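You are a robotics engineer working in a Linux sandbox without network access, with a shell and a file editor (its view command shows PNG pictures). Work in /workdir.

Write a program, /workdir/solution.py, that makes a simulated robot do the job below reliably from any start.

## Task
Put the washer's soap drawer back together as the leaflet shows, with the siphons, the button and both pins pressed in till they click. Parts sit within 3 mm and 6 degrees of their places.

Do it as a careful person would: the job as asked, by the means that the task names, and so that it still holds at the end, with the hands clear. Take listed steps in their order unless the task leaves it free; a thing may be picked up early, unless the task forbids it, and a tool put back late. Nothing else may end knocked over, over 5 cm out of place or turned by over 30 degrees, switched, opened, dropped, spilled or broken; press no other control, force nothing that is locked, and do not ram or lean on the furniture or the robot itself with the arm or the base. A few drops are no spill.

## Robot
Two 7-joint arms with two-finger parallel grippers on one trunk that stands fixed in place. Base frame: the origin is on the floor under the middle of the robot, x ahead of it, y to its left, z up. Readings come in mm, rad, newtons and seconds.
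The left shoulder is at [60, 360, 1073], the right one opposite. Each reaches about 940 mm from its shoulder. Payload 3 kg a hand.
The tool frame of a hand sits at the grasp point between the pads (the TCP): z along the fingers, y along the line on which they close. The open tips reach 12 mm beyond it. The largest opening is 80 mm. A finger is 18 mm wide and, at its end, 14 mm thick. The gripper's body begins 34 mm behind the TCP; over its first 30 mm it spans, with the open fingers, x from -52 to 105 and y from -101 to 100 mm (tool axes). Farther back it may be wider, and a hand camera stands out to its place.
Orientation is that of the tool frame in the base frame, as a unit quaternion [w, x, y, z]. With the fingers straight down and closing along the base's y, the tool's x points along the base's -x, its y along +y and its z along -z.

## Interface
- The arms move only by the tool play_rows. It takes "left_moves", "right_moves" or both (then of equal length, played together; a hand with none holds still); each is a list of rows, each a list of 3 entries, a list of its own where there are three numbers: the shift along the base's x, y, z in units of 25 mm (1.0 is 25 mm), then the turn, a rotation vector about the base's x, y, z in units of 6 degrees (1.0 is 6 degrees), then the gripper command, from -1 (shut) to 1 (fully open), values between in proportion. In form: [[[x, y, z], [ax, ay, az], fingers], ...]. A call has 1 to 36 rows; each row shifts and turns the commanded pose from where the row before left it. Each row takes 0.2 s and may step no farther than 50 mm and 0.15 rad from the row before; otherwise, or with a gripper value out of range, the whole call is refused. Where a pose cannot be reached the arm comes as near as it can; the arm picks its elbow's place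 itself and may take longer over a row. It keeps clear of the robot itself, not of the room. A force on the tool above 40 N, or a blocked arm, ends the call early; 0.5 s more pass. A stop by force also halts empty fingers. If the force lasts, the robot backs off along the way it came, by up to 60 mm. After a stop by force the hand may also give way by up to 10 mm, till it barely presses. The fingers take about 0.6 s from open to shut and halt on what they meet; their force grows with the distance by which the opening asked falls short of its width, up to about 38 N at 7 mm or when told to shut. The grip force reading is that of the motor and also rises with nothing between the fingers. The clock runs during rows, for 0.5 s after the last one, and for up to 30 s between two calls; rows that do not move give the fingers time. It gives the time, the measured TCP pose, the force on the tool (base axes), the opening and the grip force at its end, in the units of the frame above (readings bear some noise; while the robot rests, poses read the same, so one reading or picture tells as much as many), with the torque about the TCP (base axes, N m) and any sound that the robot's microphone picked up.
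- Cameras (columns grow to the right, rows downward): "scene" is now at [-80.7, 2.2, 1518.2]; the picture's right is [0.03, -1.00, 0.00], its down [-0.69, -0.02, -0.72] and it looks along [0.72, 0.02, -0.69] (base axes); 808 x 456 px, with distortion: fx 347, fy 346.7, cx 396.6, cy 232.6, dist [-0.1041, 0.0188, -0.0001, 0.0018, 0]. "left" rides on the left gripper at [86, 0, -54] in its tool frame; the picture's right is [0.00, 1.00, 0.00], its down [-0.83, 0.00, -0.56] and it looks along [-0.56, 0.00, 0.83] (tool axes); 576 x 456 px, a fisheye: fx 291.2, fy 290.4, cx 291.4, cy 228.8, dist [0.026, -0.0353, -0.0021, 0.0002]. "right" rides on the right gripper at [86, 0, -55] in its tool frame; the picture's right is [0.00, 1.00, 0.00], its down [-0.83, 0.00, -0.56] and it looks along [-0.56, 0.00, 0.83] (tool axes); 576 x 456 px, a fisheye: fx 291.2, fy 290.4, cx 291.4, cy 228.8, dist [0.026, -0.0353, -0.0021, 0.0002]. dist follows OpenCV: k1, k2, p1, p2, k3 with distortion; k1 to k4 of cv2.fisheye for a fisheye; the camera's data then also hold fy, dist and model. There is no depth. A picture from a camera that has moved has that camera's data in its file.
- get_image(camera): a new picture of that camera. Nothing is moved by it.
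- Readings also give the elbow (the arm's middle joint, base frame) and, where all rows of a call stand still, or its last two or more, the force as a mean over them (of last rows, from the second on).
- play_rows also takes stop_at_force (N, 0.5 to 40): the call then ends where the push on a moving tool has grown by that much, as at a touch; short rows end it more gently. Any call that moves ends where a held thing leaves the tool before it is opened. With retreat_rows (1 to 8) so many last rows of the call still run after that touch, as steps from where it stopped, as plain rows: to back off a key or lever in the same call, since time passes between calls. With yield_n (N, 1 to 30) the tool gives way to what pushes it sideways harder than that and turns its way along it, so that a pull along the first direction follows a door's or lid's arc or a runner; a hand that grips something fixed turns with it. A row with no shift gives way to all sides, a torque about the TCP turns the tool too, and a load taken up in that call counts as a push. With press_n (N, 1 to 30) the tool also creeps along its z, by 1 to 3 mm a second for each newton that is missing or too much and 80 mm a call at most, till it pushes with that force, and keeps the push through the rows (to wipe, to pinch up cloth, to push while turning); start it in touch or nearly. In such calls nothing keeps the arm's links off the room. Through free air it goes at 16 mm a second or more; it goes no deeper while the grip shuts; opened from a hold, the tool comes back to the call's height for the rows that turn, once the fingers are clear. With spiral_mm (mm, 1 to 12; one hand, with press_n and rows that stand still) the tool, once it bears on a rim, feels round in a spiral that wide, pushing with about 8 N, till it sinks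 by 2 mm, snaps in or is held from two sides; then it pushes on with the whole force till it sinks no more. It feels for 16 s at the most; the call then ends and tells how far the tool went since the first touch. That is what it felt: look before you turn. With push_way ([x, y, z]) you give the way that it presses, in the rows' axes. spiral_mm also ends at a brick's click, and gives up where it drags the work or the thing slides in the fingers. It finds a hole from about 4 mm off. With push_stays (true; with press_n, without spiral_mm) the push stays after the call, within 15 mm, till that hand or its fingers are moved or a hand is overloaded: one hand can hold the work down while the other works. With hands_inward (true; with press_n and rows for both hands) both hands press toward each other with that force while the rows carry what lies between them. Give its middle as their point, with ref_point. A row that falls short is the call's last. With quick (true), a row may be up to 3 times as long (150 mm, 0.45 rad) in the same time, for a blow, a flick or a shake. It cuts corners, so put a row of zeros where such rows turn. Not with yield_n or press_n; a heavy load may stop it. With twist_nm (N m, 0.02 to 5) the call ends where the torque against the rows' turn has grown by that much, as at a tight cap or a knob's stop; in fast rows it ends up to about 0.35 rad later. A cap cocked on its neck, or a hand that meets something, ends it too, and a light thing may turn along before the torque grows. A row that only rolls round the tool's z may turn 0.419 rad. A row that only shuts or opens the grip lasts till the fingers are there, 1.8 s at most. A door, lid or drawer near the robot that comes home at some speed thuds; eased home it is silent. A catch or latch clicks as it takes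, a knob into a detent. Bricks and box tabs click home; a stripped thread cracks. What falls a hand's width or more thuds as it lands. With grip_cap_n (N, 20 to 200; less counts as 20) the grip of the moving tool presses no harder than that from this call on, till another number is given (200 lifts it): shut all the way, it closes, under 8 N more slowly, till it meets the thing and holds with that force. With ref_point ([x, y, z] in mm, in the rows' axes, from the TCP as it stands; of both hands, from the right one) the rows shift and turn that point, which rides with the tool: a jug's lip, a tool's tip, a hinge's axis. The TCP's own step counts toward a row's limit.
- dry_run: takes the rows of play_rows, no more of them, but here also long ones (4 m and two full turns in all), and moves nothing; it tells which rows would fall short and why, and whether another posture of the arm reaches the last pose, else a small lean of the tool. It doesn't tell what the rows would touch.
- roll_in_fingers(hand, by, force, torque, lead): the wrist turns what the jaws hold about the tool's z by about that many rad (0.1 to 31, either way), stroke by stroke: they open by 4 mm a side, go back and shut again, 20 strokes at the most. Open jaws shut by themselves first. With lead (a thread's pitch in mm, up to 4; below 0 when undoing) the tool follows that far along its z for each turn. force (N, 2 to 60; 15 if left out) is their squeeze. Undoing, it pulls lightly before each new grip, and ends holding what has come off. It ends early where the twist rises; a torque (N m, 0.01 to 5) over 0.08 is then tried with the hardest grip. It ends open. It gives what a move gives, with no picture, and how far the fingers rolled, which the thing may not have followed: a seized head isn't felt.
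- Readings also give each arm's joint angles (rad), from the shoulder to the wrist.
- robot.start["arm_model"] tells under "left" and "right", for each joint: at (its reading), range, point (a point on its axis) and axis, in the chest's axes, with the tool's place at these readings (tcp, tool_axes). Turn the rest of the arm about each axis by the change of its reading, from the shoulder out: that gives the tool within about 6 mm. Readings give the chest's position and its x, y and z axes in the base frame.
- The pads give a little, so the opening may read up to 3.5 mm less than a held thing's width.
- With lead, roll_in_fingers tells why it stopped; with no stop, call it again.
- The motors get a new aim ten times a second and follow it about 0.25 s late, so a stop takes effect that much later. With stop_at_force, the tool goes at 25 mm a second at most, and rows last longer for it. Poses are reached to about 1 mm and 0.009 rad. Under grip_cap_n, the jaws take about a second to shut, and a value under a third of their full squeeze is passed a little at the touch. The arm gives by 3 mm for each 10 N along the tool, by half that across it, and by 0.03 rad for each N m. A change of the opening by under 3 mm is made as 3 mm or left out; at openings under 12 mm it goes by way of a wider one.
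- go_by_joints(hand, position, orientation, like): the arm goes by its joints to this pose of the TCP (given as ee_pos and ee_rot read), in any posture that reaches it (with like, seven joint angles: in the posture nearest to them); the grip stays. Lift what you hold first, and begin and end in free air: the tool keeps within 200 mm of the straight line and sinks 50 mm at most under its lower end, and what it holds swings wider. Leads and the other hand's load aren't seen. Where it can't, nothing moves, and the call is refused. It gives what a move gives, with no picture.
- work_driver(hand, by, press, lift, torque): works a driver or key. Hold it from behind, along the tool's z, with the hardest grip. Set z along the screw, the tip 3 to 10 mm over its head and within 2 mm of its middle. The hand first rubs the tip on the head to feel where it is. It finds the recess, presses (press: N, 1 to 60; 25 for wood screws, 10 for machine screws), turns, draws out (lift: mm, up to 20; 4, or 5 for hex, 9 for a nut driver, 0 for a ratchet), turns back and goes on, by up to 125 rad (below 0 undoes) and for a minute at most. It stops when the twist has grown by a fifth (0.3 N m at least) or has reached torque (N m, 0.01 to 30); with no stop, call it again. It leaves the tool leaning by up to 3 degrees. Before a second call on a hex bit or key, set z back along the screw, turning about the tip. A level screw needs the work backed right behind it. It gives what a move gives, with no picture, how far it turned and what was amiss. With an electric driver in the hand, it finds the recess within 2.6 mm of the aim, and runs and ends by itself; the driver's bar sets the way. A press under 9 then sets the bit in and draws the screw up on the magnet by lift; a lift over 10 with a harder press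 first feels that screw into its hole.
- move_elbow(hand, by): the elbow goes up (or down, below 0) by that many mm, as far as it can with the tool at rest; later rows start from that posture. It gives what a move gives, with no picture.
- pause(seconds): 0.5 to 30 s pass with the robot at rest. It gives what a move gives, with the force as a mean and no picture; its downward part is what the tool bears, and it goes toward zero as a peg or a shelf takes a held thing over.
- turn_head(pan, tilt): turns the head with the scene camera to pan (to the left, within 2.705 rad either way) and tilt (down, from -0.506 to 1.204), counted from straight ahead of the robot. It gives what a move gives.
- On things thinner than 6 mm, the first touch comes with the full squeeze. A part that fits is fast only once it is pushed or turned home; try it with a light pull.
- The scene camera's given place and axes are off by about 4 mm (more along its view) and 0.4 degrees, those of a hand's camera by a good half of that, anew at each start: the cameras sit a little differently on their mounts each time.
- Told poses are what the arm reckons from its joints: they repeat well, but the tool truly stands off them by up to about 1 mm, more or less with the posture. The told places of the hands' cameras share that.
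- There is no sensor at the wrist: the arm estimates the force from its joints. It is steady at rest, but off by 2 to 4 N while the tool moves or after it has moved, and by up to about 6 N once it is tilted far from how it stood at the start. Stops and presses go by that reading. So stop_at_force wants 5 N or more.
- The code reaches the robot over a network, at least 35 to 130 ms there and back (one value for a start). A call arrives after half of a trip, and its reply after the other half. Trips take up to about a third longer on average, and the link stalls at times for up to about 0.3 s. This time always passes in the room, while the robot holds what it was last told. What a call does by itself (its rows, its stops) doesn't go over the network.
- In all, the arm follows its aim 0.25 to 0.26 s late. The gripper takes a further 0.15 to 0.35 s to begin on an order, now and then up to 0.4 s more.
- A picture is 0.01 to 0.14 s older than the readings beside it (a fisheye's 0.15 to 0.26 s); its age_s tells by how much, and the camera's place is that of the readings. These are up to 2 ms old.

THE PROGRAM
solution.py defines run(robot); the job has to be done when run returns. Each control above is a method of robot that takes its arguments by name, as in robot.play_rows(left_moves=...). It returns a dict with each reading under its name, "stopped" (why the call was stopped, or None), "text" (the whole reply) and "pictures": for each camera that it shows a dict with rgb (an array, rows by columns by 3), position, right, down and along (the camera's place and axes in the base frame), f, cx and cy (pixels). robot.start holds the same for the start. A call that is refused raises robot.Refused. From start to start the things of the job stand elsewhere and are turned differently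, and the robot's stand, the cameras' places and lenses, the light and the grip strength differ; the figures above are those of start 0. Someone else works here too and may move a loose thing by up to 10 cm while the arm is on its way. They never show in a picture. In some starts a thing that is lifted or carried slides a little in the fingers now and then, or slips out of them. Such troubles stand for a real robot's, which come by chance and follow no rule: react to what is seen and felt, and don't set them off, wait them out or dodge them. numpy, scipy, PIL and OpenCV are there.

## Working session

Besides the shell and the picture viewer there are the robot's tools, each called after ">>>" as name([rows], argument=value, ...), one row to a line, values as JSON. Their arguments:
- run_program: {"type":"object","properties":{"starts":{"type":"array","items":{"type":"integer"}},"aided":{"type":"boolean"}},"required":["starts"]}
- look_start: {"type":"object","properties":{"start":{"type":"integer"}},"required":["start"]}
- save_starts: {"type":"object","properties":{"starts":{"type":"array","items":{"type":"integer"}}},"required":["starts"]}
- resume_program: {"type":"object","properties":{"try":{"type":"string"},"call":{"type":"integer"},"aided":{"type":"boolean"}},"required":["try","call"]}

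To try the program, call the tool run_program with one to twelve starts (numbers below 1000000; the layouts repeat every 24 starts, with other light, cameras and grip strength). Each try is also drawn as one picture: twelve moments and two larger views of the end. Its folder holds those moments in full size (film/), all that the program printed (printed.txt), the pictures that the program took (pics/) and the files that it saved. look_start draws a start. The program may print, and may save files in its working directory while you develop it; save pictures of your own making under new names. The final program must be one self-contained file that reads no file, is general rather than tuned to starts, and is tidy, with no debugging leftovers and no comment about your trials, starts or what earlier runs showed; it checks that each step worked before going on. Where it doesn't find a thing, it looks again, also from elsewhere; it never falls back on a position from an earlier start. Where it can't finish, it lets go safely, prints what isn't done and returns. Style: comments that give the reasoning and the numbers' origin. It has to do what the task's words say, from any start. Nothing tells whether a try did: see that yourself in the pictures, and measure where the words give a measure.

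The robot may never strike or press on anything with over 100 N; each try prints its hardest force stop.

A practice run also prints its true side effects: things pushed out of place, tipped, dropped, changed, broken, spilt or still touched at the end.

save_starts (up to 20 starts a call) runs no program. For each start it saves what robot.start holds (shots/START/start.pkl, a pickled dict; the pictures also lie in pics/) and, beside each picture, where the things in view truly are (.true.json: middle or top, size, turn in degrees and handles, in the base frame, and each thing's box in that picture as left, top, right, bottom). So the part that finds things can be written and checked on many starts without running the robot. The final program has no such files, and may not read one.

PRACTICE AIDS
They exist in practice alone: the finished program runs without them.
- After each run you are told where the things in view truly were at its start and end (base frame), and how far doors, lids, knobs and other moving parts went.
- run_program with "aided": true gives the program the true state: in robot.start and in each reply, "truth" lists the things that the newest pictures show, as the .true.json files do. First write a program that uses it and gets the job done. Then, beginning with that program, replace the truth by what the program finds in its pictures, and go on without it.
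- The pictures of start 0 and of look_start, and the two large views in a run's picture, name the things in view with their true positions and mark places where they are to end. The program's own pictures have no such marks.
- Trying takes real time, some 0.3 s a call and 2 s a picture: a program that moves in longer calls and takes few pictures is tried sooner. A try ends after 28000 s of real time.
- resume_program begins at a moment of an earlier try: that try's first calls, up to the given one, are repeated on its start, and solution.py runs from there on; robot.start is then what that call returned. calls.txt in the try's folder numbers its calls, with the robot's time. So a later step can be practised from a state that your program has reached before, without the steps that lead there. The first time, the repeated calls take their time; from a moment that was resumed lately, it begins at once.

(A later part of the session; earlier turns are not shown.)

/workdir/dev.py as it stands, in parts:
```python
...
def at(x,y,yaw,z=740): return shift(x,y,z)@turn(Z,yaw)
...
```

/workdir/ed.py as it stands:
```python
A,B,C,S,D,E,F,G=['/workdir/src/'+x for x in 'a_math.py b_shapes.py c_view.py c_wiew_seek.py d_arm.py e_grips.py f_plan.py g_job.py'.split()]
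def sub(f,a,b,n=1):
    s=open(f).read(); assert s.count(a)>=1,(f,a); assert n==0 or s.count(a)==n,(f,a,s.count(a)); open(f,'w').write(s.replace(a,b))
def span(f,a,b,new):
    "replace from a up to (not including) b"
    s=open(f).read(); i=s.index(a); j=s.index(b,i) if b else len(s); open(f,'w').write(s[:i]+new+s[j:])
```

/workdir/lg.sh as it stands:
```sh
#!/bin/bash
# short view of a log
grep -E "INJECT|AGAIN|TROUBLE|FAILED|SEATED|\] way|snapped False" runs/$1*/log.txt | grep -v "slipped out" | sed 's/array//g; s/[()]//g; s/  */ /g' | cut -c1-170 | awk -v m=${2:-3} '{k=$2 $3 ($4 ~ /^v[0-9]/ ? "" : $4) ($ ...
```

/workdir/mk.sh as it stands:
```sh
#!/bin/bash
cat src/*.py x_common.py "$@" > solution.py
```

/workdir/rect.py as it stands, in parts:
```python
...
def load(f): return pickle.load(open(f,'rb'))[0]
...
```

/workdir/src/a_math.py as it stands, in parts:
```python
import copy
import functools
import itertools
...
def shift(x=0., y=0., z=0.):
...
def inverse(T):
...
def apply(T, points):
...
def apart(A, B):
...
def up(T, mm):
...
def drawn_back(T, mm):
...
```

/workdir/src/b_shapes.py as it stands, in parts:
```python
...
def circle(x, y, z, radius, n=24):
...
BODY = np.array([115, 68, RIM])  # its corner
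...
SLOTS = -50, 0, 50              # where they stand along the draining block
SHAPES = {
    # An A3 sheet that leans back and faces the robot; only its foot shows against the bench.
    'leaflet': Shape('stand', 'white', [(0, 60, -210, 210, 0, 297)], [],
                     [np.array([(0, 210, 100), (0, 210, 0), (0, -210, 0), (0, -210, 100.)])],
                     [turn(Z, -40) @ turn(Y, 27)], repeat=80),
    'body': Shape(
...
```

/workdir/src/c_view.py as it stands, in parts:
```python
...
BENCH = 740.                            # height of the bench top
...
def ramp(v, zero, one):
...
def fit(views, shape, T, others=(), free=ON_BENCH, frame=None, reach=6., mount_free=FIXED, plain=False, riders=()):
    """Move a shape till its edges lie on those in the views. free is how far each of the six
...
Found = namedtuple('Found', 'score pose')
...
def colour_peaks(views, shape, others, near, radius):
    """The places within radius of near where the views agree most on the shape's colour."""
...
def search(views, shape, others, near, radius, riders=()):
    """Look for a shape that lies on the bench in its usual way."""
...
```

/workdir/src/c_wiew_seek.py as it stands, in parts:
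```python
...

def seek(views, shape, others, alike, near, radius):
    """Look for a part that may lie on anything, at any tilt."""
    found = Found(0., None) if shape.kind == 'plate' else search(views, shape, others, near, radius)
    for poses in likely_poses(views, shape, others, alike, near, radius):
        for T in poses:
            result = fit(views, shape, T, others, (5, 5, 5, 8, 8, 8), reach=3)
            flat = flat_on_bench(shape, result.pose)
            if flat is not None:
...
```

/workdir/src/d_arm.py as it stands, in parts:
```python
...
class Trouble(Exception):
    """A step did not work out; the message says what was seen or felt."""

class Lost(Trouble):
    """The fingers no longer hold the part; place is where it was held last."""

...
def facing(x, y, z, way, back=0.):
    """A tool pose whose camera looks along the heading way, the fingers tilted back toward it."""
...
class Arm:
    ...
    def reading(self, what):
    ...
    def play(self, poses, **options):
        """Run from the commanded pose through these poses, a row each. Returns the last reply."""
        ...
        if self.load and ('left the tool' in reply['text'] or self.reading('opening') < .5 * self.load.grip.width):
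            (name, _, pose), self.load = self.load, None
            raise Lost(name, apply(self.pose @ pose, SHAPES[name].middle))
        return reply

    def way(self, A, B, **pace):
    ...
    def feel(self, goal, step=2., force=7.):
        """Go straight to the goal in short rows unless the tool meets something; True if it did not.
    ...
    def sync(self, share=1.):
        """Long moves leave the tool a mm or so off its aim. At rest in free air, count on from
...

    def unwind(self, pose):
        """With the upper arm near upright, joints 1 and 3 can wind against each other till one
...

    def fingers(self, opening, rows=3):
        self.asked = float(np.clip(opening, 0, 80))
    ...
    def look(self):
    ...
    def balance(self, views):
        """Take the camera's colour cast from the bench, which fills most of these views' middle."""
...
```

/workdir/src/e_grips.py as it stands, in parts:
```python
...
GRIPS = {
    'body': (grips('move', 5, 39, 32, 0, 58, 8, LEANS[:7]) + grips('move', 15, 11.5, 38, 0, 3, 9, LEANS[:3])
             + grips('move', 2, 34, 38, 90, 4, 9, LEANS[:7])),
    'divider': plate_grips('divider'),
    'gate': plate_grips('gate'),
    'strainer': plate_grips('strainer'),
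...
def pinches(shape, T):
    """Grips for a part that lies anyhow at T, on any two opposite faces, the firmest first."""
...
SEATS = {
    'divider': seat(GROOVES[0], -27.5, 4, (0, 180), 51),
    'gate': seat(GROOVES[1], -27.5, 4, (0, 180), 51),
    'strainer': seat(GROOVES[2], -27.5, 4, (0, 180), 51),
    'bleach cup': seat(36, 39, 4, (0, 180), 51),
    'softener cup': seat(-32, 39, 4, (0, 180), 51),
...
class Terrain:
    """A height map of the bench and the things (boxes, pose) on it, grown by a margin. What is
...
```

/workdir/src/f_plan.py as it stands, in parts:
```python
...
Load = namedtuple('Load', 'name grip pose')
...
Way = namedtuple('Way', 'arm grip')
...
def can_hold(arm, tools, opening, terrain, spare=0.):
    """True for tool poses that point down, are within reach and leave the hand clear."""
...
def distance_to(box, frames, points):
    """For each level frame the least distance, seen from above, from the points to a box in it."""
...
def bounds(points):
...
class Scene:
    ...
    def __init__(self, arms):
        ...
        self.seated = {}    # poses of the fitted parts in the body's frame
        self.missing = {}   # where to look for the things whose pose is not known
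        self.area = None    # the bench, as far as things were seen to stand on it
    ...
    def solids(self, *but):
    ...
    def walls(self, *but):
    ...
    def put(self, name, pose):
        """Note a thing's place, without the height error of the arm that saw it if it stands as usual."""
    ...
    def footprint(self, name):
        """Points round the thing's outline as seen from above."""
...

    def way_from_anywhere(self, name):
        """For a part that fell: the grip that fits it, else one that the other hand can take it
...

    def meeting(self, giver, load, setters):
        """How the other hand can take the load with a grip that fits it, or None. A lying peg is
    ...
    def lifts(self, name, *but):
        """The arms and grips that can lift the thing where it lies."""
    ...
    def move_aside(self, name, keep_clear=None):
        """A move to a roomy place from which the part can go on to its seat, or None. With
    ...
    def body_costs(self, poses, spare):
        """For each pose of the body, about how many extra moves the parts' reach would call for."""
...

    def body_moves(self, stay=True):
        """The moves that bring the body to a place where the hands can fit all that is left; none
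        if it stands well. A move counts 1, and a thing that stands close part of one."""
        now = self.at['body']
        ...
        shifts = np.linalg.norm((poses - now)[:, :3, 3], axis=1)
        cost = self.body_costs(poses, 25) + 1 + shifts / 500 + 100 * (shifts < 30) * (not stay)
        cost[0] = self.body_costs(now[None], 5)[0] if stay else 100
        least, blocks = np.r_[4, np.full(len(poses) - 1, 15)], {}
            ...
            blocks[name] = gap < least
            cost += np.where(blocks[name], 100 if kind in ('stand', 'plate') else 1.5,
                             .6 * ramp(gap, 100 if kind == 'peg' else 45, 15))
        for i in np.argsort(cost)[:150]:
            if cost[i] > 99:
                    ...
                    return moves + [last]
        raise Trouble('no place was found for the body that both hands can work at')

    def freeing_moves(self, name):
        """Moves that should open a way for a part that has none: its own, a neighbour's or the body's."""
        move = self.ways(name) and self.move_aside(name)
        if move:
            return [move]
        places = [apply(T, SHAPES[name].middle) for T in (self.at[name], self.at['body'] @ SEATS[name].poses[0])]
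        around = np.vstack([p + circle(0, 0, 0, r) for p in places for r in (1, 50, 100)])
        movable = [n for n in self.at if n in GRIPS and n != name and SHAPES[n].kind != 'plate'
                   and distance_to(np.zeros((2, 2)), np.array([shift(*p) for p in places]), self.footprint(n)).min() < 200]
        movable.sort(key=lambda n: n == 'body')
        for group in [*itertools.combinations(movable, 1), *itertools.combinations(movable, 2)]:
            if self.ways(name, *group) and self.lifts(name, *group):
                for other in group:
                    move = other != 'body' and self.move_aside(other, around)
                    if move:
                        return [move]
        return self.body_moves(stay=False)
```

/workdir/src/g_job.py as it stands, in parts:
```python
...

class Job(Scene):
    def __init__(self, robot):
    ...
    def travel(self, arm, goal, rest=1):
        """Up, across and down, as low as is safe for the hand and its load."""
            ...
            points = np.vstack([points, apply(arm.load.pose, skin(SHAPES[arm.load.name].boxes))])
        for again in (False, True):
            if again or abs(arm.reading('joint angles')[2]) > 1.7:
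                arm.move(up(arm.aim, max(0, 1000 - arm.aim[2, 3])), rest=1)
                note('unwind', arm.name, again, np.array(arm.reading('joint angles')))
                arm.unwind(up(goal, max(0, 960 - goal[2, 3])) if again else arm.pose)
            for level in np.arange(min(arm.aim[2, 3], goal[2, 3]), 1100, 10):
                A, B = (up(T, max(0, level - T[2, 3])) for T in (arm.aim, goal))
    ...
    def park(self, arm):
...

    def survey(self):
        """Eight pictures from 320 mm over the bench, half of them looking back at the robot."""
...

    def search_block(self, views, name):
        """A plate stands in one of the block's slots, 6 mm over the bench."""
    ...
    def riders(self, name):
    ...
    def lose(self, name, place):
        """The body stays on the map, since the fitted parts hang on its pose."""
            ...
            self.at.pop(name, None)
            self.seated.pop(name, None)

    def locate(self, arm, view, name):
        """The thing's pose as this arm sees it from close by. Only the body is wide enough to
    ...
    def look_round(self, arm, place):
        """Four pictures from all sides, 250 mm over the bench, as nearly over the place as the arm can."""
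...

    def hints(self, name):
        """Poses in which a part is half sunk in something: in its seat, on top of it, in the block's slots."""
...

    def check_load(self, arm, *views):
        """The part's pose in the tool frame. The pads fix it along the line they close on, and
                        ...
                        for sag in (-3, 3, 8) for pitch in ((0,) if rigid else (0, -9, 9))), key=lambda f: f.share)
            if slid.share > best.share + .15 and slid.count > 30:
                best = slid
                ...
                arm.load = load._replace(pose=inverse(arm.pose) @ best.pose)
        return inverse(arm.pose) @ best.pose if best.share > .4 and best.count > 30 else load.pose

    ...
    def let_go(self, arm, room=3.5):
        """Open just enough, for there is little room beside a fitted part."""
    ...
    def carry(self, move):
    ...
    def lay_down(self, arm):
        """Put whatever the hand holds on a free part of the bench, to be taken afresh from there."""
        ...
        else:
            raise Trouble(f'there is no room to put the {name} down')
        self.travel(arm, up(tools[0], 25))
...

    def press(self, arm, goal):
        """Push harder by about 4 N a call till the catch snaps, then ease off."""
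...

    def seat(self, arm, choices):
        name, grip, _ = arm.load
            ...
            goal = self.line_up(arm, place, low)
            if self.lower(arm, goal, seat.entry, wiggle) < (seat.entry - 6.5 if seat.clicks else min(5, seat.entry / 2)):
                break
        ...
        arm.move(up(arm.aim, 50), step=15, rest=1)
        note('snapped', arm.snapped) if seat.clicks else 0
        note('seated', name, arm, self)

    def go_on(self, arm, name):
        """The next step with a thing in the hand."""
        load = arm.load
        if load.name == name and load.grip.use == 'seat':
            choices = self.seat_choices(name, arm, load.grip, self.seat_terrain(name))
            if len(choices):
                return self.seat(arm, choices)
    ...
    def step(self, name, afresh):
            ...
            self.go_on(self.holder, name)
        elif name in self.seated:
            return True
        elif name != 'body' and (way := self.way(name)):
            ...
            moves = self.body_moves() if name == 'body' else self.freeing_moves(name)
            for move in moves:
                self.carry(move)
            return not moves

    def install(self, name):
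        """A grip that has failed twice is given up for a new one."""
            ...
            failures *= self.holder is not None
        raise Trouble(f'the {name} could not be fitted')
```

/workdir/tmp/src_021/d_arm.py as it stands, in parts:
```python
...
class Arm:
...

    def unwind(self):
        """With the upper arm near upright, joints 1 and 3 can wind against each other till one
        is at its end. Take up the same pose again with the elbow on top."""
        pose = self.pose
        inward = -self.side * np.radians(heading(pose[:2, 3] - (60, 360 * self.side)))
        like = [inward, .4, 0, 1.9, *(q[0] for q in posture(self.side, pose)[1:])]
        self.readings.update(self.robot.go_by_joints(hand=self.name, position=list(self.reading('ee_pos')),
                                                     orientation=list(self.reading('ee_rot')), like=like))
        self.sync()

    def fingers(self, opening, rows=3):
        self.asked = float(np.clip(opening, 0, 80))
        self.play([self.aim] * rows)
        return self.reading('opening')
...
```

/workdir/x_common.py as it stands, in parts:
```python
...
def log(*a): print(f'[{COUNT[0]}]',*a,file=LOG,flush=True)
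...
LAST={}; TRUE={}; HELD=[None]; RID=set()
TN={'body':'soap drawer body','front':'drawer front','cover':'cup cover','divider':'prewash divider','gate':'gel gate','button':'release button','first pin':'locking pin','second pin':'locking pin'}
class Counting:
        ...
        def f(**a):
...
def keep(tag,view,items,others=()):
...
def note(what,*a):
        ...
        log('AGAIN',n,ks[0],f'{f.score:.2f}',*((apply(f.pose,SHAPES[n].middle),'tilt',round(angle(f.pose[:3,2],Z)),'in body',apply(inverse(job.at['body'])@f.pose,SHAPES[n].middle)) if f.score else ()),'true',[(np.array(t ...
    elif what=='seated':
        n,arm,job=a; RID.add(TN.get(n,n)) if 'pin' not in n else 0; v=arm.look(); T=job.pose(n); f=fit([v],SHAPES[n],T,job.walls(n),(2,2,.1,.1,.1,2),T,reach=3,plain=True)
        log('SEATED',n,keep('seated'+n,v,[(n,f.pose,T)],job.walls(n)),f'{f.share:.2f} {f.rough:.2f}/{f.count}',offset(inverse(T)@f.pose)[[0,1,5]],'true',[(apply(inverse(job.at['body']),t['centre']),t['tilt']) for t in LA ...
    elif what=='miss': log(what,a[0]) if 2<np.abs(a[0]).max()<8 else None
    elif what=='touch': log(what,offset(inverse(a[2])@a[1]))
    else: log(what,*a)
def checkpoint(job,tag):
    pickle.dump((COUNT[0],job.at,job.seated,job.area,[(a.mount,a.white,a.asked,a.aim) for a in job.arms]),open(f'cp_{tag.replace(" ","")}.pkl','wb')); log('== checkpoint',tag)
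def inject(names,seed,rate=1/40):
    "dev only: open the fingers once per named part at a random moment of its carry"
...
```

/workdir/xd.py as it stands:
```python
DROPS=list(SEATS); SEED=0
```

```bash
cd /workdir && cp -r src tmp/src_022 && cat > tmp/e1.py <<'E'
from ed import *
# --- seek file
sub(S,'''def seek(views, shape''','''def sunk_at(views, shape, T, others):
    """The fit of a part that may sit in a bay or slot at T, or None. It goes by edges alone, for
    the part may stand against its own colour, and of a peg only the head shows. Two thirds or
    more of the outline are found if it is there, a quarter at most if not."""
    peg = shape.kind == 'peg'
    if peg:
        shape = copy.copy(shape)
        shape.pieces = shape.pieces[1:]
    result = fit(views, shape, T, others, (2, 3, 3 if peg else .5, .1, .5, 2), T, reach=3, plain=True)
    return result if result.rough > .5 and result.count > 15 else None


def seek(views, shape''')
# --- arm
sub(D,'''class Lost(Trouble):''','''class Stuck(Exception):
    """No way is left to go on."""


class Lost(Trouble):''')
span(D,'''            (name, _, pose), self.load = self.load, None''','''        return reply
''','''            (name, grip, pose), self.load = self.load, None
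            lost = Lost(name, apply(self.pose @ pose, SHAPES[name].middle))
            self.fingers(grip.opening)   # or they would drag what is left between them
            self.move(drawn_back(self.aim, 40), step=10)
            raise lost
''')
span(D,'''    def unwind(self, pose):''','''    def fingers(''','''    def unwind(self):
        """With the upper arm near upright, joints 1 and 3 can wind against each other till one is
        at its end. Straight ahead of the shoulder they can turn back with the tool almost at rest."""
        pose = facing(520, 360 * self.side, 1060, 0)
        self.move(up(self.aim, max(0, 1000 - self.aim[2, 3])), pose, rest=1)
        orientation = np.roll(Rotation.from_matrix(pose[:3, :3]).as_quat(), 1)
        with contextlib.suppress(self.robot.Refused):   # the arm is of use as it stands, too
            self.readings.update(self.robot.go_by_joints(
                hand=self.name, position=pose[:3, 3].tolist(), orientation=orientation.tolist(),
                like=[0, -.1, 0, 2.25, 0, 1, 0]))
        self.sync()

''')
sub(A,'import copy\n','import contextlib\nimport copy\n')
# --- plan
sub(F,'''        self.missing = {} ''','''        self.loose = set()  # those of them that have not clicked yet
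        self.missing = {} ''')
span(F,'''    def way_from_anywhere(self, name):''','''    def meeting(self''','''    def open_ways(self, name, ways=None, *but):
        """Yields those of the ways, by default of all pinches, that can get at a part that fell."""
        terrain, T = Terrain(self.walls(name, *but), 2), self.at[name]
        if ways is None:
            ways = [Way(arm, grip) for grip in pinches(SHAPES[name], T) for arm in self.arms]
        for arm, grip in ways:
            if can_hold(arm, np.array([drawn_back(T @ grip.entry, mm) for mm in (0, 15, 30)]), grip.opening, terrain).all():
                yield Way(arm, grip)

    def way_from_anywhere(self, name):
        """For a part that fell: the grip that fits it, else one that the other hand can take it
        from, else any by which it can be laid down in the open."""
        setters = self.setters(name)
        passing = (way for way in self.open_ways(name)
                   if self.meeting(way.arm, Load(name, way.grip, inverse(way.grip.pose)), setters))
        return next(itertools.chain(self.open_ways(name, setters), passing, self.open_ways(name)), None)

''')
sub(F,'''    def body_moves(self, stay=True):
        """The moves that bring the body to a place where the hands can fit all that is left; none
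        if it stands well. A move counts 1, and a thing that stands close part of one."""''','''    def body_moves(self, shun=None):
        """The moves that bring the body to a place where the hands can fit all that is left; none
        if it stands well, unless it is to make room for the part shun. A move counts 1, and a
        thing that stands close part of one."""''')
sub(F,'(shifts < 30) * (not stay)','(shifts < 30) * bool(shun)')
sub(F,'''cost[0] = self.body_costs(now[None], 5)[0] if stay else 100''','''cost[0] = 100 if shun else self.body_costs(now[None], 5)[0]''')
sub(F,'''            cost += np.where(blocks[name], 100 if kind in ('stand', 'plate') else 1.5,
                             .6 * ramp(gap, 100 if kind == 'peg' else 45, 15))''','''            cost += np.where(blocks[name], 100 if kind in ('stand', 'plate') else 1.5,
                             .6 * ramp(gap, 100 if kind == 'peg' else 45, 15))
            cost += 5 * ramp(gap, 110, 15) * (name == shun)''')
sub(F,"raise Trouble('no place was found for the body","raise Stuck('no place was found for the body")
span(F,'''    def freeing_moves(self, name):''',None,'''    def freeing_moves(self, name):
        """Moves that should open a way for a part that has none: its own, a neighbour's or the body's."""
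        astray, middle = self.astray(name), SHAPES[name].middle
        move = not astray and self.ways(name) and self.move_aside(name)
        if move:
            return [move]
        places = [apply(T, middle) for T in (self.at[name], self.at['body'] @ SEATS[name].poses[0])[:2 - astray]]
        around = np.vstack([p + circle(0, 0, 0, r) for p in places for r in (1, 50, 100)])
        movable = [n for n in self.at if n in GRIPS and n != name and SHAPES[n].kind != 'plate'
                   and distance_to(np.zeros((2, 2)), np.array([shift(*p) for p in places]), self.footprint(n)).min() < 200]
        movable.sort(key=lambda n: n == 'body')
        for group in [*itertools.combinations(movable, 1), *itertools.combinations(movable, 2)]:
            gone = [*group, *(self.seated if 'body' in group else ())]
            if any(self.open_ways(name, None, *gone)) if astray else self.ways(name, *gone) and self.lifts(name, *gone):
                for other in group:
                    move = other != 'body' and self.move_aside(other, around)
                    if move:
                        return [move]
        if (np.abs(apply(inverse(self.at['body']), places[0])) < BODY)[:2].all():
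            raise Stuck(f'the {name} fell into the body where the fingers cannot get at it')
        return self.body_moves(name)

''')
# --- job
span(G,'''        for again in (False, True):''','''            for level in''','''        for again in (False, True):
            if again or abs(arm.reading('joint angles')[2]) > 1.7:
                note('unwind', arm.name, again, np.array(arm.reading('joint angles')))
                arm.unwind()
''')
span(G,'''    def survey(self):''','''    def search_block''','''    def survey(self, aside=0):
        """Eight pictures from 320 mm over the bench, half of them looking back at the robot."""
        views = []
        for arm in self.arms:
            self.park(arm)
        for arm in self.arms:
            arm.asked, own = 0. if arm.load else 80., []
            for x, y, way in ((590, 420, 0), (590, 130, 0), (720, 130, 180), (720, 400, 180)):
                arm.move(facing(x - aside, (y + aside) * arm.side, 1060, way, 20), rest=1)
                own.append(arm.look())
            arm.balance(own)
            views += own
            self.park(arm)
        return views

    def find_all(self):
        """Big things first, as they hide the others. What does not show is looked for from elsewhere."""
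        views, elsewhere = self.survey(), [90, -70]
        for name, shape in SHAPES.items():
            while True:
                score, pose = (self.search_block(views, name) if shape.kind == 'plate' else
                               search(views, shape, self.solids(), *WHOLE_BENCH))
                note('found', name, score, pose)
                if score > (.1 if shape.kind == 'plate' else .3):
                    break
                if not elsewhere:
                    raise Stuck(f'the {name} was not found')
                views += self.survey(elsewhere.pop(0))
            self.put(name, pose)
        self.area = bounds(np.vstack([self.footprint(n) for n in self.at]))

''')
sub(G,'''class Job(Scene):''','''WHOLE_BENCH = (750, 40), 640   # a middle and a radius that take in all that the arms can reach


class Job(Scene):''')
span(G,'''    def hints(self, name):''','''    def check_load''','''    def look_for(self, name, place):
        """Look round a place for a thing that was moved or fell; True if it is there. A part may
        also have dropped into its seat, or back into the draining block."""
        shape = SHAPES[name]
        views = self.look_round(self.holder or self.arms[int(place[1] < 0)], place)
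        if name == 'body':
            found = search(views, shape, self.solids(name, *self.seated), place, 130, self.riders(name))
        elif sunk_at(views, shape, self.at['body'] @ SEATS[name].poses[0], self.walls()):
            note('sunk', name)
            del self.missing[name]
            self.seated[name] = SEATS[name].poses[0]
            self.loose |= {name} if SEATS[name].clicks else set()
            return True
        else:
            slots = [self.at['draining block'] @ shift(x, 0, 6) for x in SLOTS if shape.kind == 'plate']
            back = [Found(f.rough, f.pose) for T in slots if (f := sunk_at(views, shape, T, self.walls()))]
            alike = [(SHAPES[n].boxes, self.pose(n)) for n in [*self.at, *self.seated] if SHAPES[n].colour == shape.colour]
            found = back[0] if back else seek(views, shape, self.walls(), alike, place, 160)
        note('again', name, found, views, self, place)
        if found.score > .35:
            self.put(name, found.pose)
        return found.score > .35

    def find_again(self, name):
        """If a thing is not near its last place it may have rolled anywhere: look wherever its colour shows."""
        if self.look_for(name, self.missing[name]):
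            return
        for place in colour_peaks(self.survey(), SHAPES[name], self.solids(name), *WHOLE_BENCH):
            if (np.abs(place - np.clip(place, *self.area.T))[:2] < 80).all() and self.look_for(name, place):
                return
        raise Stuck(f'the {name} was not found again')

''')
sub(G,"if slid.share > best.share + .15 and slid.count > 30:","if slid.share > max(.65, best.share + .15) and slid.count > 30:")
sub(G,"if best.share > .4 and best.count > 30 else","if best.share > .45 and best.count > 30 else")
sub(G,"raise Trouble(f'there is no room to put","raise Stuck(f'there is no room to put")
span(G,'''    def press(self, arm, goal):''','''    def seat(self''','''    def press(self, arm, goal, stroke=2):
        """Push harder, by 3 N for each mm of a stroke, till the catch snaps or the arm stops at its
        40 N, then ease off. Returns how far over the goal the tool stays."""
        while not arm.snapped and arm.aim[2, 3] > goal[2, 3] - 25:
            stopped = arm.move(up(arm.aim, -stroke), step=stroke / 2, rest=1)['stopped']
            note('press', arm, goal)
            if stopped:
                break
        arm.move(up(arm.aim, max(0, arm.pose[2, 3] - arm.aim[2, 3] - 1)), step=4)
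        return arm.pose[2, 3] - goal[2, 3]

    def push_home(self, name):
        """Press a part that stands loose in its place with the shut finger tips. If it neither
        clicks nor stands proud, it had clicked before."""
        top, terrain = SHAPES[name].points[:, 2].max(), Terrain(self.walls(name), 2)
        choices = [(arm, self.seated[name] @ facing(0, 0, top + 12, way)) for way in (0, 180, 90, 270) for arm in self.arms]
        choices = [(arm, T) for arm, T in choices if can_hold(arm, up(self.at['body'] @ T, 4)[None], 0, terrain)[0]]
        if not choices:
            raise Stuck(f'the {name} has not clicked and is out of reach')
        arm, tips = choices[0]
        self.park(self.other(arm))
        arm.asked = 80.
        self.travel(arm, up(self.at['body'] @ tips, 60))
        goal = self.locate(arm, arm.look(), 'body') @ tips
        arm.fingers(0, 5)
        arm.move(up(goal, 25), step=10, rest=1)
        arm.sync()
        arm.snapped = False
        arm.feel(up(goal, -1))
        proud = self.press(arm, goal, 5)
        note('pushed', name, proud, arm.snapped)
        arm.move(up(arm.aim, 50), step=15)
        if not arm.snapped and proud > 1.5:
            raise Trouble(f'the {name} does not click')
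        self.loose.remove(name)

''')
sub(G,"else min(5, seat.entry / 2)):","else 2.3):")
span(G,'''        note('snapped', arm.snapped)''','''    def go_on''','''        note('snapped', arm.snapped) if seat.clicks else 0
        if seat.clicks and not arm.snapped:
            self.loose.add(name)
        if not arm.snapped and not sunk_at([arm.look()], SHAPES[name], self.pose(name), self.walls(name)):
            self.lose(name, apply(self.pose(name), SHAPES[name].middle))
            raise Trouble(f'the {name} is not to be seen in its place')
        note('seated', name, arm, self)

''')
sub(G,'''            self.seated.pop(name, None)
''','''            self.seated.pop(name, None)
            self.loose.discard(name)
''')
sub(G,'''        elif name in self.seated:
            return True''','''        elif name in self.loose:
            self.push_home(name)
        elif name in self.seated:
            return True''')
sub(G,'''            for move in moves:
                self.carry(move)
            return not moves''','''            for move in moves:
                self.carry(move)
            if self.astray(name):   # it may have leant on what was moved
                self.lose(name, apply(self.at[name], SHAPES[name].middle))
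            return not moves''')
sub(G,'''        raise Trouble(f'the {name} could not be fitted')
''','''        raise Stuck(f'the {name} could not be fitted')

    def clear_hands(self):
        """Lay down what is held, at worst right where it is, and bring both hands to the sides."""
        with contextlib.suppress(Trouble, Stuck):
            if self.holder:
                self.lay_down(self.holder)
        for arm in self.arms:
            with contextlib.suppress(Trouble):
                if arm.load:
                    arm.feel(up(arm.aim, BENCH - arm.aim[2, 3]), 4)
                    self.let_go(arm, 10)
                self.park(arm)
''')
E
python tmp/e1.py && cat > x9.py <<'E'
def run(robot):
    job=Job(Counting(robot))
    for arm,like in ((job.arms[0],[-2.4,-.1,2.5,2.25,0,1,0]),(job.arms[1],[-2.1,-.1,2.3,2.25,0,1,0]),(job.arms[0],[2.6,-.1,-2.6,2.25,0,1,0]),(job.arms[1],[2.7,.1,-2.8,2.25,0,1,0])):
        job.park(job.other(arm))
        pose=facing(520,360*arm.side,1060,0); arm.move(pose,rest=1); q=lambda: np.array(arm.reading('joint angles'))
        print('neutral',q())
        try: arm.readings.update(job.arms[0].robot.go_by_joints(hand=arm.name,position=pose[:3,3].tolist(),orientation=np.roll(Rotation.from_matrix(pose[:3,:3]).as_quat(),1).tolist(),like=like))
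        except robot.Refused as e: print(e)
        arm.sync(); print('wound',q())
        arm.move(facing(750,50*arm.side,1030,100*arm.side),rest=1); print('out',q(),apart(arm.pose,arm.aim)); t=arm.readings['t']
        arm.unwind(); print('unwound',q(),arm.readings['t']-t)
E
./mk.sh x9.py
```

```text
(no output)
```

>>> run_program(starts=[3], aided=true)

```text
start 3: the program ran to its end; ended at 85 s after 24 calls; force stops 0; side effects: none; picture: runs/023_start3/film.png
truly, at the start (base frame, mm): soap drawer body middle [660.0, 189.0, 772.0], turned 82.0 degrees; strainer middle [638.0, 425.0, 778.0], turned -91.0 degrees; gel gate middle [637.0, 375.0, 779.0], turned -91.0 degrees; prewash divider middle [639.0, 475.0, 778.0], turned -91.0 degrees; softener cup middle [547.0, 591.0, 762.0], turned 140.0 degrees; bleach cup middle [502.0, 344.0, 762.0], turned 4.0 degrees; cup cover middle [498.0, 196.0, 749.0], turned -78.0 degrees; drawer front middle [789.0, -24.0, 775.0], turned 178.0 degrees; softener siphon middle [506.0, -5.0, 751.0], turned 84.0 degrees; bleach siphon middle [621.0, 10.0, 751.0], turned -72.0 degrees; release button middle [685.0, -315.0, 751.0], turned -24.0 degrees; locking pin middle [736.0, -175.0, 748.0], turned -104.0 degrees; locking pin middle [683.0, -43.0, 748.0], turned -95.0 degrees; draining block middle [638.0, 425.0, 751.0], turned -91.0 degrees; pin holder middle [680.0, -250.0, 752.0], turned -90.0 degrees; leaflet middle [955.0, 50.0, 873.0], turned -92.0 degrees
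truly, at the end (base frame, mm): soap drawer body middle [660.0, 189.0, 772.0], turned 82.0 degrees; strainer middle [638.0, 425.0, 778.0], turned -91.0 degrees; gel gate middle [637.0, 375.0, 779.0], turned -91.0 degrees; prewash divider middle [639.0, 475.0, 778.0], turned -91.0 degrees; softener cup middle [547.0, 591.0, 762.0], turned 140.0 degrees; bleach cup middle [502.0, 344.0, 762.0], turned 4.0 degrees; cup cover middle [498.0, 196.0, 749.0], turned -78.0 degrees; drawer front middle [789.0, -24.0, 775.0], turned 178.0 degrees; softener siphon middle [506.0, -5.0, 751.0], turned 84.0 degrees; bleach siphon middle [621.0, 10.0, 751.0], turned -72.0 degrees; release button middle [685.0, -315.0, 751.0], turned -24.0 degrees; locking pin middle [736.0, -175.0, 748.0], turned -104.0 degrees; locking pin middle [683.0, -43.0, 748.0], turned -95.0 degrees; pin holder middle [680.0, -250.0, 752.0], turned -90.0 degrees; draining block middle [638.0, 425.0, 751.0], turned -91.0 degrees
neutral [ 0.  -0.2 -0.   2.4 -0.   1.   0. ]
wound [-2.3  0.4  2.3  2.4 -0.3  1.1  0.2]
out [-2.3 -0.9  2.3  1.   0.6  1.4  1.9] 1.02469507659596
unwound [ 0.  -0.2  0.   2.4  0.   1.   0. ] 8.1
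neutral [ 0.1 -0.2 -0.1  2.4 -0.   1.   0. ]
wound [-2.1  0.5  2.2  2.4 -0.4  1.1  0.3]
out [-2.2 -0.9  2.2  1.   0.7  1.5  1.9] 0.7874007874011778
unwound [ 0.  -0.2  0.   2.4 -0.   1.   0. ] 8.0
neutral [-0.  -0.2  0.   2.4 -0.   1.   0. ]
wound [ 2.4  0.3 -2.5  2.4  0.2  1.  -0.2]
out [ 1.   1.  -1.1  1.   0.8  1.5  1.9] 0.8602325267042914
unwound [ 0.  -0.2 -0.   2.4  0.   1.  -0. ] 7.900000000000006
neutral [-0.  -0.2  0.   2.4 -0.   1.   0. ]
wound [ 2.6  0.3 -2.6  2.4  0.2  1.  -0.1]
out [ 1.   1.  -1.1  1.   0.9  1.5  1.9] 0.6480740698408457
unwound [ 0.  -0.2 -0.   2.4  0.   1.  -0. ] 8.0
```

```bash
cd /workdir && cat >> src/g_job.py <<'E'

    def inspect(self):
        """A last look from all sides. Returns the fitted parts that do not show in their places."""
        place = self.at['body'][:3, 3]
        views = self.look_round(self.arms[int(place[1] < 0)], place)
        note('inspect', self, views)
        return [n for n in self.seated if not sunk_at(views, SHAPES[n], self.pose(n), self.walls(n))]
E
cat > src/h_run.py <<'E'


def run(robot):
    job, unseen = Job(robot), []
    try:
        job.find_all()
        for name in ['body', *SEATS]:
            job.install(name)
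        unseen = job.inspect()
    except (Stuck, Trouble, robot.Refused) as trouble:
        print(f'Stopped: {trouble}.')
    job.clear_hands()
    undone = [name for name in SEATS if name not in job.seated or name in job.loose]
    print(f'Not fitted: {", ".join(undone)}.' if undone else 'All parts were fitted.')
    if unseen:
        print(f'Not seen in place at the end: {", ".join(unseen)}.')
E
cat > x7.py <<'E'
_run=run; _install=Job.install
def install(job,n):
    Arm.busy=lambda a: job.other(a).load is not None
    checkpoint(job,n)
    try: _install(job,n)
    except Exception: log('FAILED',traceback.format_exc()[-300:]); raise
Job.install=install
def run(robot):
    seed=int(sum(robot.start['left_ee_pos'])*10)+SEED
    if DROPS: inject(np.random.default_rng(seed).permutation(DROPS)[:NDROP],seed)
    _run(Counting(robot))
E
cat > tmp/e2.py <<'E'
from ed import *
X='/workdir/x_common.py'
span(X,"    elif what=='seated':","    elif what=='miss'",'''    elif what=='seated':
        n,arm,job=a; RID.add(TN.get(n,n)) if 'pin' not in n else 0
        log('SEATED',n,'true',[(apply(inverse(job.at['body']),t['centre']),t['tilt']) for t in LAST.get(TN.get(n,n),[])])
    elif what=='inspect':
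        job,V=a; [keep('end',v,[]) for v in V]; pickle.dump((job.at,job.seated),open('end.pkl','wb'))
        log('INSPECT',*[f'{n}:{f.rough:.2f}/{f.count}' if (f:=sunk_at(V,SHAPES[n],job.pose(n),job.walls(n))) else n+':NONE' for n in job.seated])
''')
span(X,"def inject(",None,'''def inject(names,seed):
    "dev only: open the fingers once per named part at a random moment of its carry"
    rng=np.random.default_rng(seed); todo={n:1/rng.choice([12,45]) for n in names}; play=Arm.play; log('TO DROP',todo)
    def dropping(arm,poses,**o):
        if arm.load and arm.load.name in todo and not arm.busy() and len(poses) and apart(poses[-1],arm.aim)>3:
            k=rng.geometric(todo[arm.load.name])
            if k<=len(poses):
                del todo[arm.load.name]; (name,g,pose)=arm.load
                if k>1: play(arm,poses[:k-1],**o)
                arm.load=None; arm.asked=min(80,g.width+12); play(arm,(list(poses[k-1:])+[poses[-1]]*3)[:3],**o)
                place=apply(arm.pose@pose,SHAPES[name].middle); log('INJECT drop',name,place); arm.move(drawn_back(arm.aim,40),step=10); raise Lost(name,place)
        return play(arm,poses,**o)
    Arm.play=dropping
''')
E
python tmp/e2.py; echo "DROPS=list(SEATS); NDROP=6; SEED=1" > xd.py; sed -i 's/INJECT|AGAIN|TROUBLE|FAILED|SEATED|/INJECT|AGAIN|TROUBLE|FAILED|INSPECT|sunk|pushed|/' lg.sh; ./mk.sh xd.py x7.py; cat t17.py; bash all17.sh | grep -c . ; bash all17.sh | grep -iE "fail|error|Trace"
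```

```text
from dev import *
class FA:
    def __init__(s,n): s.name=n; s.load=None; s.side=1 if n=='left' else -1
def sim(s,K,verbose=True):
    S=Scene([FA('left'),FA('right')]); S.at={k:SHAPES[k].grounded(v[1],746 if SHAPES[k].kind=='plate' else 740) for k,v in K.items()}; S.area=bounds(np.vstack([S.footprint(n) for n in S.at])); log=[]; t0=time.time(); ghost=[]
    ab=lambda n: n[:3]+(n[-3:] if ' ' in n else '')
    lean=lambda n,g: (lambda a: f"/{a:.0f}" if a>1 else '')(angle((S.at[n]@g.entry)[:3,2],-Z))+('' if np.allclose(g.entry,g.pose) else 's')
    def do(m): log.append(f"[{ab(m.name)} {m.arm.name[0]}w{m.grip.width:.0f}{lean(m.name,m.grip)}"+(f" {m.goal[0,3]:.0f},{m.goal[1,3]:.0f},{heading(m.goal[:3,0]):.0f}]" if m.name=='body' else ']')); S.at[m.name]=m.goal; ghost.append((SHAPES[m.name].boxes,m.goal))
    try:
        for m in S.body_moves(): do(m)
        for n in SEATS:
            for _ in range(6):
                w=S.way(n)
                if w: break
                for m in S.freeing_moves(n): do(m)
            else: raise Trouble('loop '+n)
            l=lean(n,w.grip)
            if l: log.append(ab(n)+l)
            S.seated[n]=SEATS[n].poses[0]; del S.at[n]
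    except Trouble as e: log.append('FAIL '+str(e))
    if verbose or 'FAIL' in log[-1:] : print(s,f'{time.time()-t0:.0f}s',' '.join(log),flush=True)
    im=plot(K,str(s),.36,ghost=ghost); return im,log
if __name__=='__main__':
    ims=[sim(s,pickle.load(open(f'tmp/known{s}.pkl','rb')))[0] for s in map(int,sys.argv[2:])]
    tile(ims,4,sys.argv[1])
24
```

>>> run_program(starts=[25,26,28,30], aided=true)

```text
start 25: the program ran to its end; ended at 887 s after 466 calls; force stops 0; side effects: none; picture: runs/024_start25/film.png
truly, at the start (base frame, mm): soap drawer body middle [759.0, 48.0, 772.0], turned -68.0 degrees; strainer middle [858.0, 300.0, 778.0], turned -91.0 degrees; gel gate middle [858.0, 250.0, 779.0], turned -91.0 degrees; prewash divider middle [859.0, 350.0, 778.0], turned -91.0 degrees; softener cup middle [681.0, 255.0, 762.0], turned 111.0 degrees; bleach cup middle [586.0, 439.0, 762.0], turned -25.0 degrees; cup cover middle [572.0, 81.0, 749.0], turned 106.0 degrees; drawer front middle [616.0, -176.0, 775.0], turned 130.0 degrees; softener siphon middle [580.0, -339.0, 751.0], turned 80.0 degrees; bleach siphon middle [781.0, -185.0, 751.0], turned -82.0 degrees; release button middle [844.0, -140.0, 751.0], turned 119.0 degrees; locking pin middle [899.0, -118.0, 748.0], turned -68.0 degrees; locking pin middle [605.0, -274.0, 748.0], turned 89.0 degrees; pin holder middle [780.0, -350.0, 752.0], turned -90.0 degrees
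truly, at the end (base frame, mm): soap drawer body middle [684.0, 67.0, 772.0], turned -144.0 degrees; strainer middle [744.0, 146.0, 776.0], turned 36.0 degrees; gel gate middle [691.0, 106.0, 777.0], turned 36.0 degrees; prewash divider middle [642.0, 70.0, 777.0], turned 36.0 degrees; softener cup middle [736.0, 57.0, 766.0], turned -144.0 degrees; bleach cup middle [681.0, 16.0, 766.0], turned 37.0 degrees; cup cover middle [709.0, 36.0, 804.0], turned -144.0 degrees; drawer front middle [590.0, -3.0, 775.0], turned -144.0 degrees; softener siphon middle [638.0, -297.0, 750.0], turned -162.0 degrees; bleach siphon middle [681.0, 16.0, 781.0], turned 64.0 degrees; release button middle [790.0, 96.0, 794.0], turned 68.0 degrees; locking pin middle [578.0, 40.0, 796.0], turned 118.0 degrees; locking pin middle [628.0, -27.0, 796.0], turned 157.0 degrees
All parts were fitted.
Not seen in place at the end: bleach cup, softener cup, softener siphon.

start 26: the program ran to its end; ended at 310 s after 138 calls; force stops 0; side effects: none; picture: runs/024_start26/film.png
truly, at the start (base frame, mm): soap drawer body middle [721.0, 29.0, 772.0], turned 83.0 degrees; strainer middle [628.0, 300.0, 778.0], turned -88.0 degrees; gel gate middle [629.0, 250.0, 779.0], turned -88.0 degrees; prewash divider middle [626.0, 349.0, 778.0], turned -88.0 degrees; softener cup middle [530.0, 431.0, 762.0], turned -171.0 degrees; bleach cup middle [418.0, 239.0, 762.0], turned -157.0 degrees; cup cover middle [431.0, -117.0, 749.0], turned 62.0 degrees; drawer front middle [779.0, -198.0, 775.0], turned 178.0 degrees; softener siphon middle [510.0, -379.0, 751.0], turned 65.0 degrees; bleach siphon middle [595.0, -274.0, 751.0], turned 55.0 degrees; release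 button middle [438.0, -300.0, 751.0], turned -146.0 degrees; locking pin middle [655.0, -163.0, 748.0], turned -75.0 degrees; locking pin middle [541.0, -157.0, 748.0], turned -132.0 degrees; draining block middle [628.0, 300.0, 751.0], turned -88.0 degrees; pin holder middle [630.0, -350.0, 752.0], turned -90.0 degrees
truly, at the end (base frame, mm): soap drawer body middle [649.0, 53.0, 772.0], turned 158.0 degrees; strainer middle [631.0, 227.0, 763.0], turned 97.0 degrees; gel gate middle [685.0, 67.0, 777.0], turned -22.0 degrees; prewash divider middle [630.0, 90.0, 777.0], turned 158.0 degrees; softener cup middle [530.0, 431.0, 762.0], turned -171.0 degrees; bleach cup middle [418.0, 239.0, 762.0], turned -157.0 degrees; cup cover middle [431.0, -117.0, 749.0], turned 62.0 degrees; drawer front middle [779.0, -198.0, 775.0], turned 178.0 degrees; softener siphon middle [510.0, -379.0, 751.0], turned 65.0 degrees; bleach siphon middle [595.0, -274.0, 751.0], turned 55.0 degrees; release button middle [438.0, -300.0, 751.0], turned -146.0 degrees; locking pin middle [655.0, -163.0, 748.0], turned -75.0 degrees; locking pin middle [541.0, -157.0, 748.0], turned -132.0 degrees; pin holder middle [630.0, -350.0, 752.0], turned -90.0 degrees; draining block middle [628.0, 300.0, 751.0], turned -88.0 degrees
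Stopped: the strainer was not found again.
Not fitted: strainer, bleach cup, softener cup, bleach siphon, softener siphon, cover, button, front, first pin, second pin.

start 28: the program ran to its end; ended at 991 s after 494 calls; force stops 0; side effects: none; picture: runs/024_start28/film.png
truly, at the start (base frame, mm): soap drawer body middle [793.0, 140.0, 772.0], turned 93.0 degrees; strainer middle [694.0, 366.0, 778.0], turned -87.0 degrees; gel gate middle [697.0, 316.0, 779.0], turned -87.0 degrees; prewash divider middle [691.0, 416.0, 778.0], turned -87.0 degrees; softener cup middle [628.0, 511.0, 762.0], turned -159.0 degrees; bleach cup middle [549.0, 430.0, 762.0], turned -177.0 degrees; cup cover middle [628.0, -25.0, 749.0], turned -97.0 degrees; drawer front middle [837.0, -131.0, 775.0], turned -105.0 degrees; softener siphon middle [709.0, -188.0, 751.0], turned 155.0 degrees; bleach siphon middle [523.0, -334.0, 751.0], turned 129.0 degrees; release button middle [582.0, -269.0, 751.0], turned -46.0 degrees; locking pin middle [715.0, -31.0, 748.0], turned 4.0 degrees; locking pin middle [900.0, -215.0, 748.0], turned -20.0 degrees; pin holder middle [730.0, -300.0, 752.0], turned -90.0 degrees; draining block middle [694.0, 366.0, 751.0], turned -87.0 degrees
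truly, at the end (base frame, mm): soap drawer body middle [701.0, 179.0, 772.0], turned -176.0 degrees; strainer middle [795.0, 213.0, 776.0], turned -176.0 degrees; gel gate middle [728.0, 209.0, 777.0], turned -176.0 degrees; prewash divider middle [668.0, 205.0, 777.0], turned -176.0 degrees; softener cup middle [740.0, 143.0, 766.0], turned 4.0 degrees; bleach cup middle [671.0, 139.0, 766.0], turned 4.0 degrees; cup cover middle [706.0, 140.0, 804.0], turned 4.0 degrees; drawer front middle [750.0, -3.0, 757.0], turned -96.0 degrees; softener siphon middle [740.0, 143.0, 781.0], turned 166.0 degrees; bleach siphon middle [671.0, 139.0, 781.0], turned -173.0 degrees; release button middle [806.0, 148.0, 794.0], turned -86.0 degrees; locking pin middle [583.0, -39.0, 748.0], turned 169.0 degrees; locking pin middle [900.0, -215.0, 748.0], turned -20.0 degrees
Stopped: the front could not be fitted.
Not fitted: front, first pin, second pin.

start 30: the program ran to its end; ended at 984 s after 477 calls; force stops 0; side effects: none; picture: runs/024_start30/film.png
truly, at the start (base frame, mm): soap drawer body middle [600.0, 19.0, 772.0], turned 24.0 degrees; strainer middle [679.0, 295.0, 778.0], turned -101.0 degrees; gel gate middle [669.0, 246.0, 779.0], turned -101.0 degrees; prewash divider middle [689.0, 344.0, 778.0], turned -101.0 degrees; softener cup middle [530.0, 364.0, 762.0], turned 156.0 degrees; bleach cup middle [455.0, 227.0, 762.0], turned 46.0 degrees; cup cover middle [378.0, -10.0, 749.0], turned -67.0 degrees; drawer front middle [655.0, -206.0, 775.0], turned 88.0 degrees; softener siphon middle [474.0, -156.0, 751.0], turned 59.0 degrees; bleach siphon middle [418.0, -319.0, 751.0], turned -72.0 degrees; release button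 middle [686.0, -124.0, 751.0], turned -169.0 degrees; locking pin middle [770.0, -246.0, 748.0], turned -109.0 degrees; locking pin middle [763.0, -453.0, 748.0], turned 41.0 degrees; draining block middle [679.0, 295.0, 751.0], turned -101.0 degrees; pin holder middle [580.0, -400.0, 752.0], turned -90.0 degrees; leaflet middle [853.0, 17.0, 873.0], turned -90.0 degrees
truly, at the end (base frame, mm): soap drawer body middle [601.0, 20.0, 772.0], turned 24.0 degrees; strainer middle [524.0, -44.0, 776.0], turned 24.0 degrees; gel gate middle [585.0, -17.0, 777.0], turned 24.0 degrees; prewash divider middle [640.0, 7.0, 777.0], turned 24.0 degrees; softener cup middle [552.0, 41.0, 766.0], turned -157.0 degrees; bleach cup middle [615.0, 68.0, 766.0], turned 24.0 degrees; cup cover middle [418.0, 224.0, 749.0], turned -97.0 degrees; drawer front middle [543.0, -259.0, 775.0], turned -91.0 degrees; softener siphon middle [486.0, -42.0, 750.0], turned -167.0 degrees; bleach siphon middle [615.0, 68.0, 781.0], turned -165.0 degrees; release button middle [692.0, -151.0, 751.0], turned 156.0 degrees; locking pin middle [770.0, -246.0, 748.0], turned -109.0 degrees; locking pin middle [763.0, -453.0, 748.0], turned 41.0 degrees; pin holder middle [580.0, -400.0, 752.0], turned -90.0 degrees
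Stopped: the softener siphon could not be fitted.
Not fitted: softener siphon, cover, button, front, first pin, second pin.
```

```bash
cd /workdir && for s in 25 26 28 30; do echo "--- $s"; ./lg.sh 024_start$s 3; done
```

```text
--- 25
[125] INJECT drop bleach cup [684.2 18.2 782.1]
[134] sunk bleach cup
[164] INJECT drop bleach siphon [ 750.2 -126.5 804.4]
[173] AGAIN bleach siphon v035 0.96 [ 825. -226.7 750. ] tilt 87 in body [ 67.7 320. 10. ] true [[ 826., -227., 750.], 87]
[222] INJECT drop softener siphon [ 601.3 -323.5 796.3]
[231] sunk softener siphon
[243] pushed softener siphon -23.655470866181645 False
[275] INJECT drop button [ 797.7 -196.2 766.6]
[284] AGAIN button v054 0.81 [ 777. -205.7 749.8] tilt 90 in body [ 93.7 275.8 9.8] true [[ 778., -206., 751.], 92]
[346] TROUBLE the first pin was not where it had been
[356] AGAIN first pin v073 0.79 [ 600.4 -228.4 747.4] tilt 92 in body [246.8 190.4 7.4] true [[ 899., -118., 748.], 92, [ 601., -228., 748.], 92]
[405] INJECT drop second pin [ 798.4 -145.7 763.8]
[414] AGAIN second pin v085 0.77 [ 823.6 -137.2 747.8] tilt 90 in body [ 10.9 247. 7.8] true [[ 824., -137., 748.], 92, [628., -26., 796.], 1]
[465] INSPECT divider:0.98/166 gate:0.92/134 strainer:0.97/115 bleach cup:NONE softener cup:NONE bleach siphon:0.69/141 softener siphon:NONE cover:0.86/1123 button:1.00/8
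--- 26
[71] INJECT drop gate [685.1 66.5 812.9]
[80] sunk gate
[90] INJECT drop strainer [659.8 231.3 834.4]
[99] AGAIN strainer v015 0.35 [831.2 187.2 796.6] tilt 30 in body [-114.9 -194. 56.6] true [[631., 227., 763.], 90]
[126] AGAIN strainer v019 0.15 [309.9 470.5 818.1] tilt 75 in body [ 474.6 -260.8 78.1] true [[631., 227., 763.], 90]
[137] AGAIN strainer v023 0.09 [ 195.3 -292.7 790. ] tilt 43 in body [294.2 489.5 50. ] true [[631., 227., 763.], 90]
[137] FAILED ^^^^^^^^^^^^^^^^^
--- 28
[103] INJECT drop bleach cup [548.2 430.8 781.5]
[113] AGAIN bleach cup v020 0.83 [547.5 430.4 762.9] tilt 0 in body [ 137.8 -261.4 22.9] true [[548., 430., 762.], 0]
[141] INJECT drop softener cup [626.9 512. 781.2]
[150] AGAIN softener cup v030 0.82 [627.4 510.7 763.1] tilt 0 in body [ 51.4 -336.9 23.1] true [[628., 511., 762.], 0]
[220] INJECT drop softener siphon [ 646.3 -171.5 795.1]
[229] AGAIN softener siphon v048 0.96 [ 642.9 -174.7 750.9] tilt 87 in body [ 85.5 348.6 10.9] true [[ 643., -175., 750.], 86]
[336] INJECT drop front [738.3 2.1 844.6]
[346] AGAIN front v072 0.89 [743.8 -20.9 775. ] tilt 70 in body [-23.3 202.8 35. ] true [[744., -15., 757.], 70]
[346] way front right pinch w56 o68 lean-15 [-12.2 0. 38.5] [ 1. 0. -0.1]
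[353] TROUBLE the fingers met something on the way down to the front
[361] AGAIN front v077 0.93 [743.9 -19.7 775.6] tilt 70 in body [-23.5 201.7 35.6] true [[745., -14., 757.], 70]
[361] way front right pinch w56 o68 lean-15 [-12.3 0. 30.4] [ 1. 0. -0.1]
[367] TROUBLE the fingers met something on the way down to the front
[375] AGAIN front v082 0.93 [744.8 -19.1 775.5] tilt 70 in body [-24.5 201.1 35.5] true [[745., -13., 757.], 70]
[375] way front right pinch w56 o68 lean-15 [-12.3 0. 30.4] [ 1. 0. -0.1]
[381] TROUBLE the fingers met something on the way down to the front
[493] FAILED Traceback most recent call last:
--- 30
[35] INJECT drop divider [639.1 6.6 829.4]
[44] sunk divider
[56] INJECT drop gate [584.4 -17.3 841. ]
[66] sunk gate
[128] INJECT drop softener cup [552.5 41. 797.1]
[137] sunk softener cup
[188] INJECT drop softener siphon [454.9 -62.7 832.1]
[198] AGAIN softener siphon v032 0.79 [485.7 -42.1 749.9] tilt 87 in body [-126. -10.1 9.9] true [[486., -42., 750.], 87]
[221] INJECT drop cover [376.5 -10.5 769.2]
[231] AGAIN cover v040 0.94 [376.7 -10.5 749.8] tilt 0 in body [-213. 62.7 9.8] true [[377., -10., 749.], 0]
[405] AGAIN front v078 0.79 [ 545.7 -251.9 774.4] tilt 0 in body [-155.8 -226.3 34.4] true [[ 546., -244., 775.], 0]
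[476] FAILED Traceback most recent call last:
```

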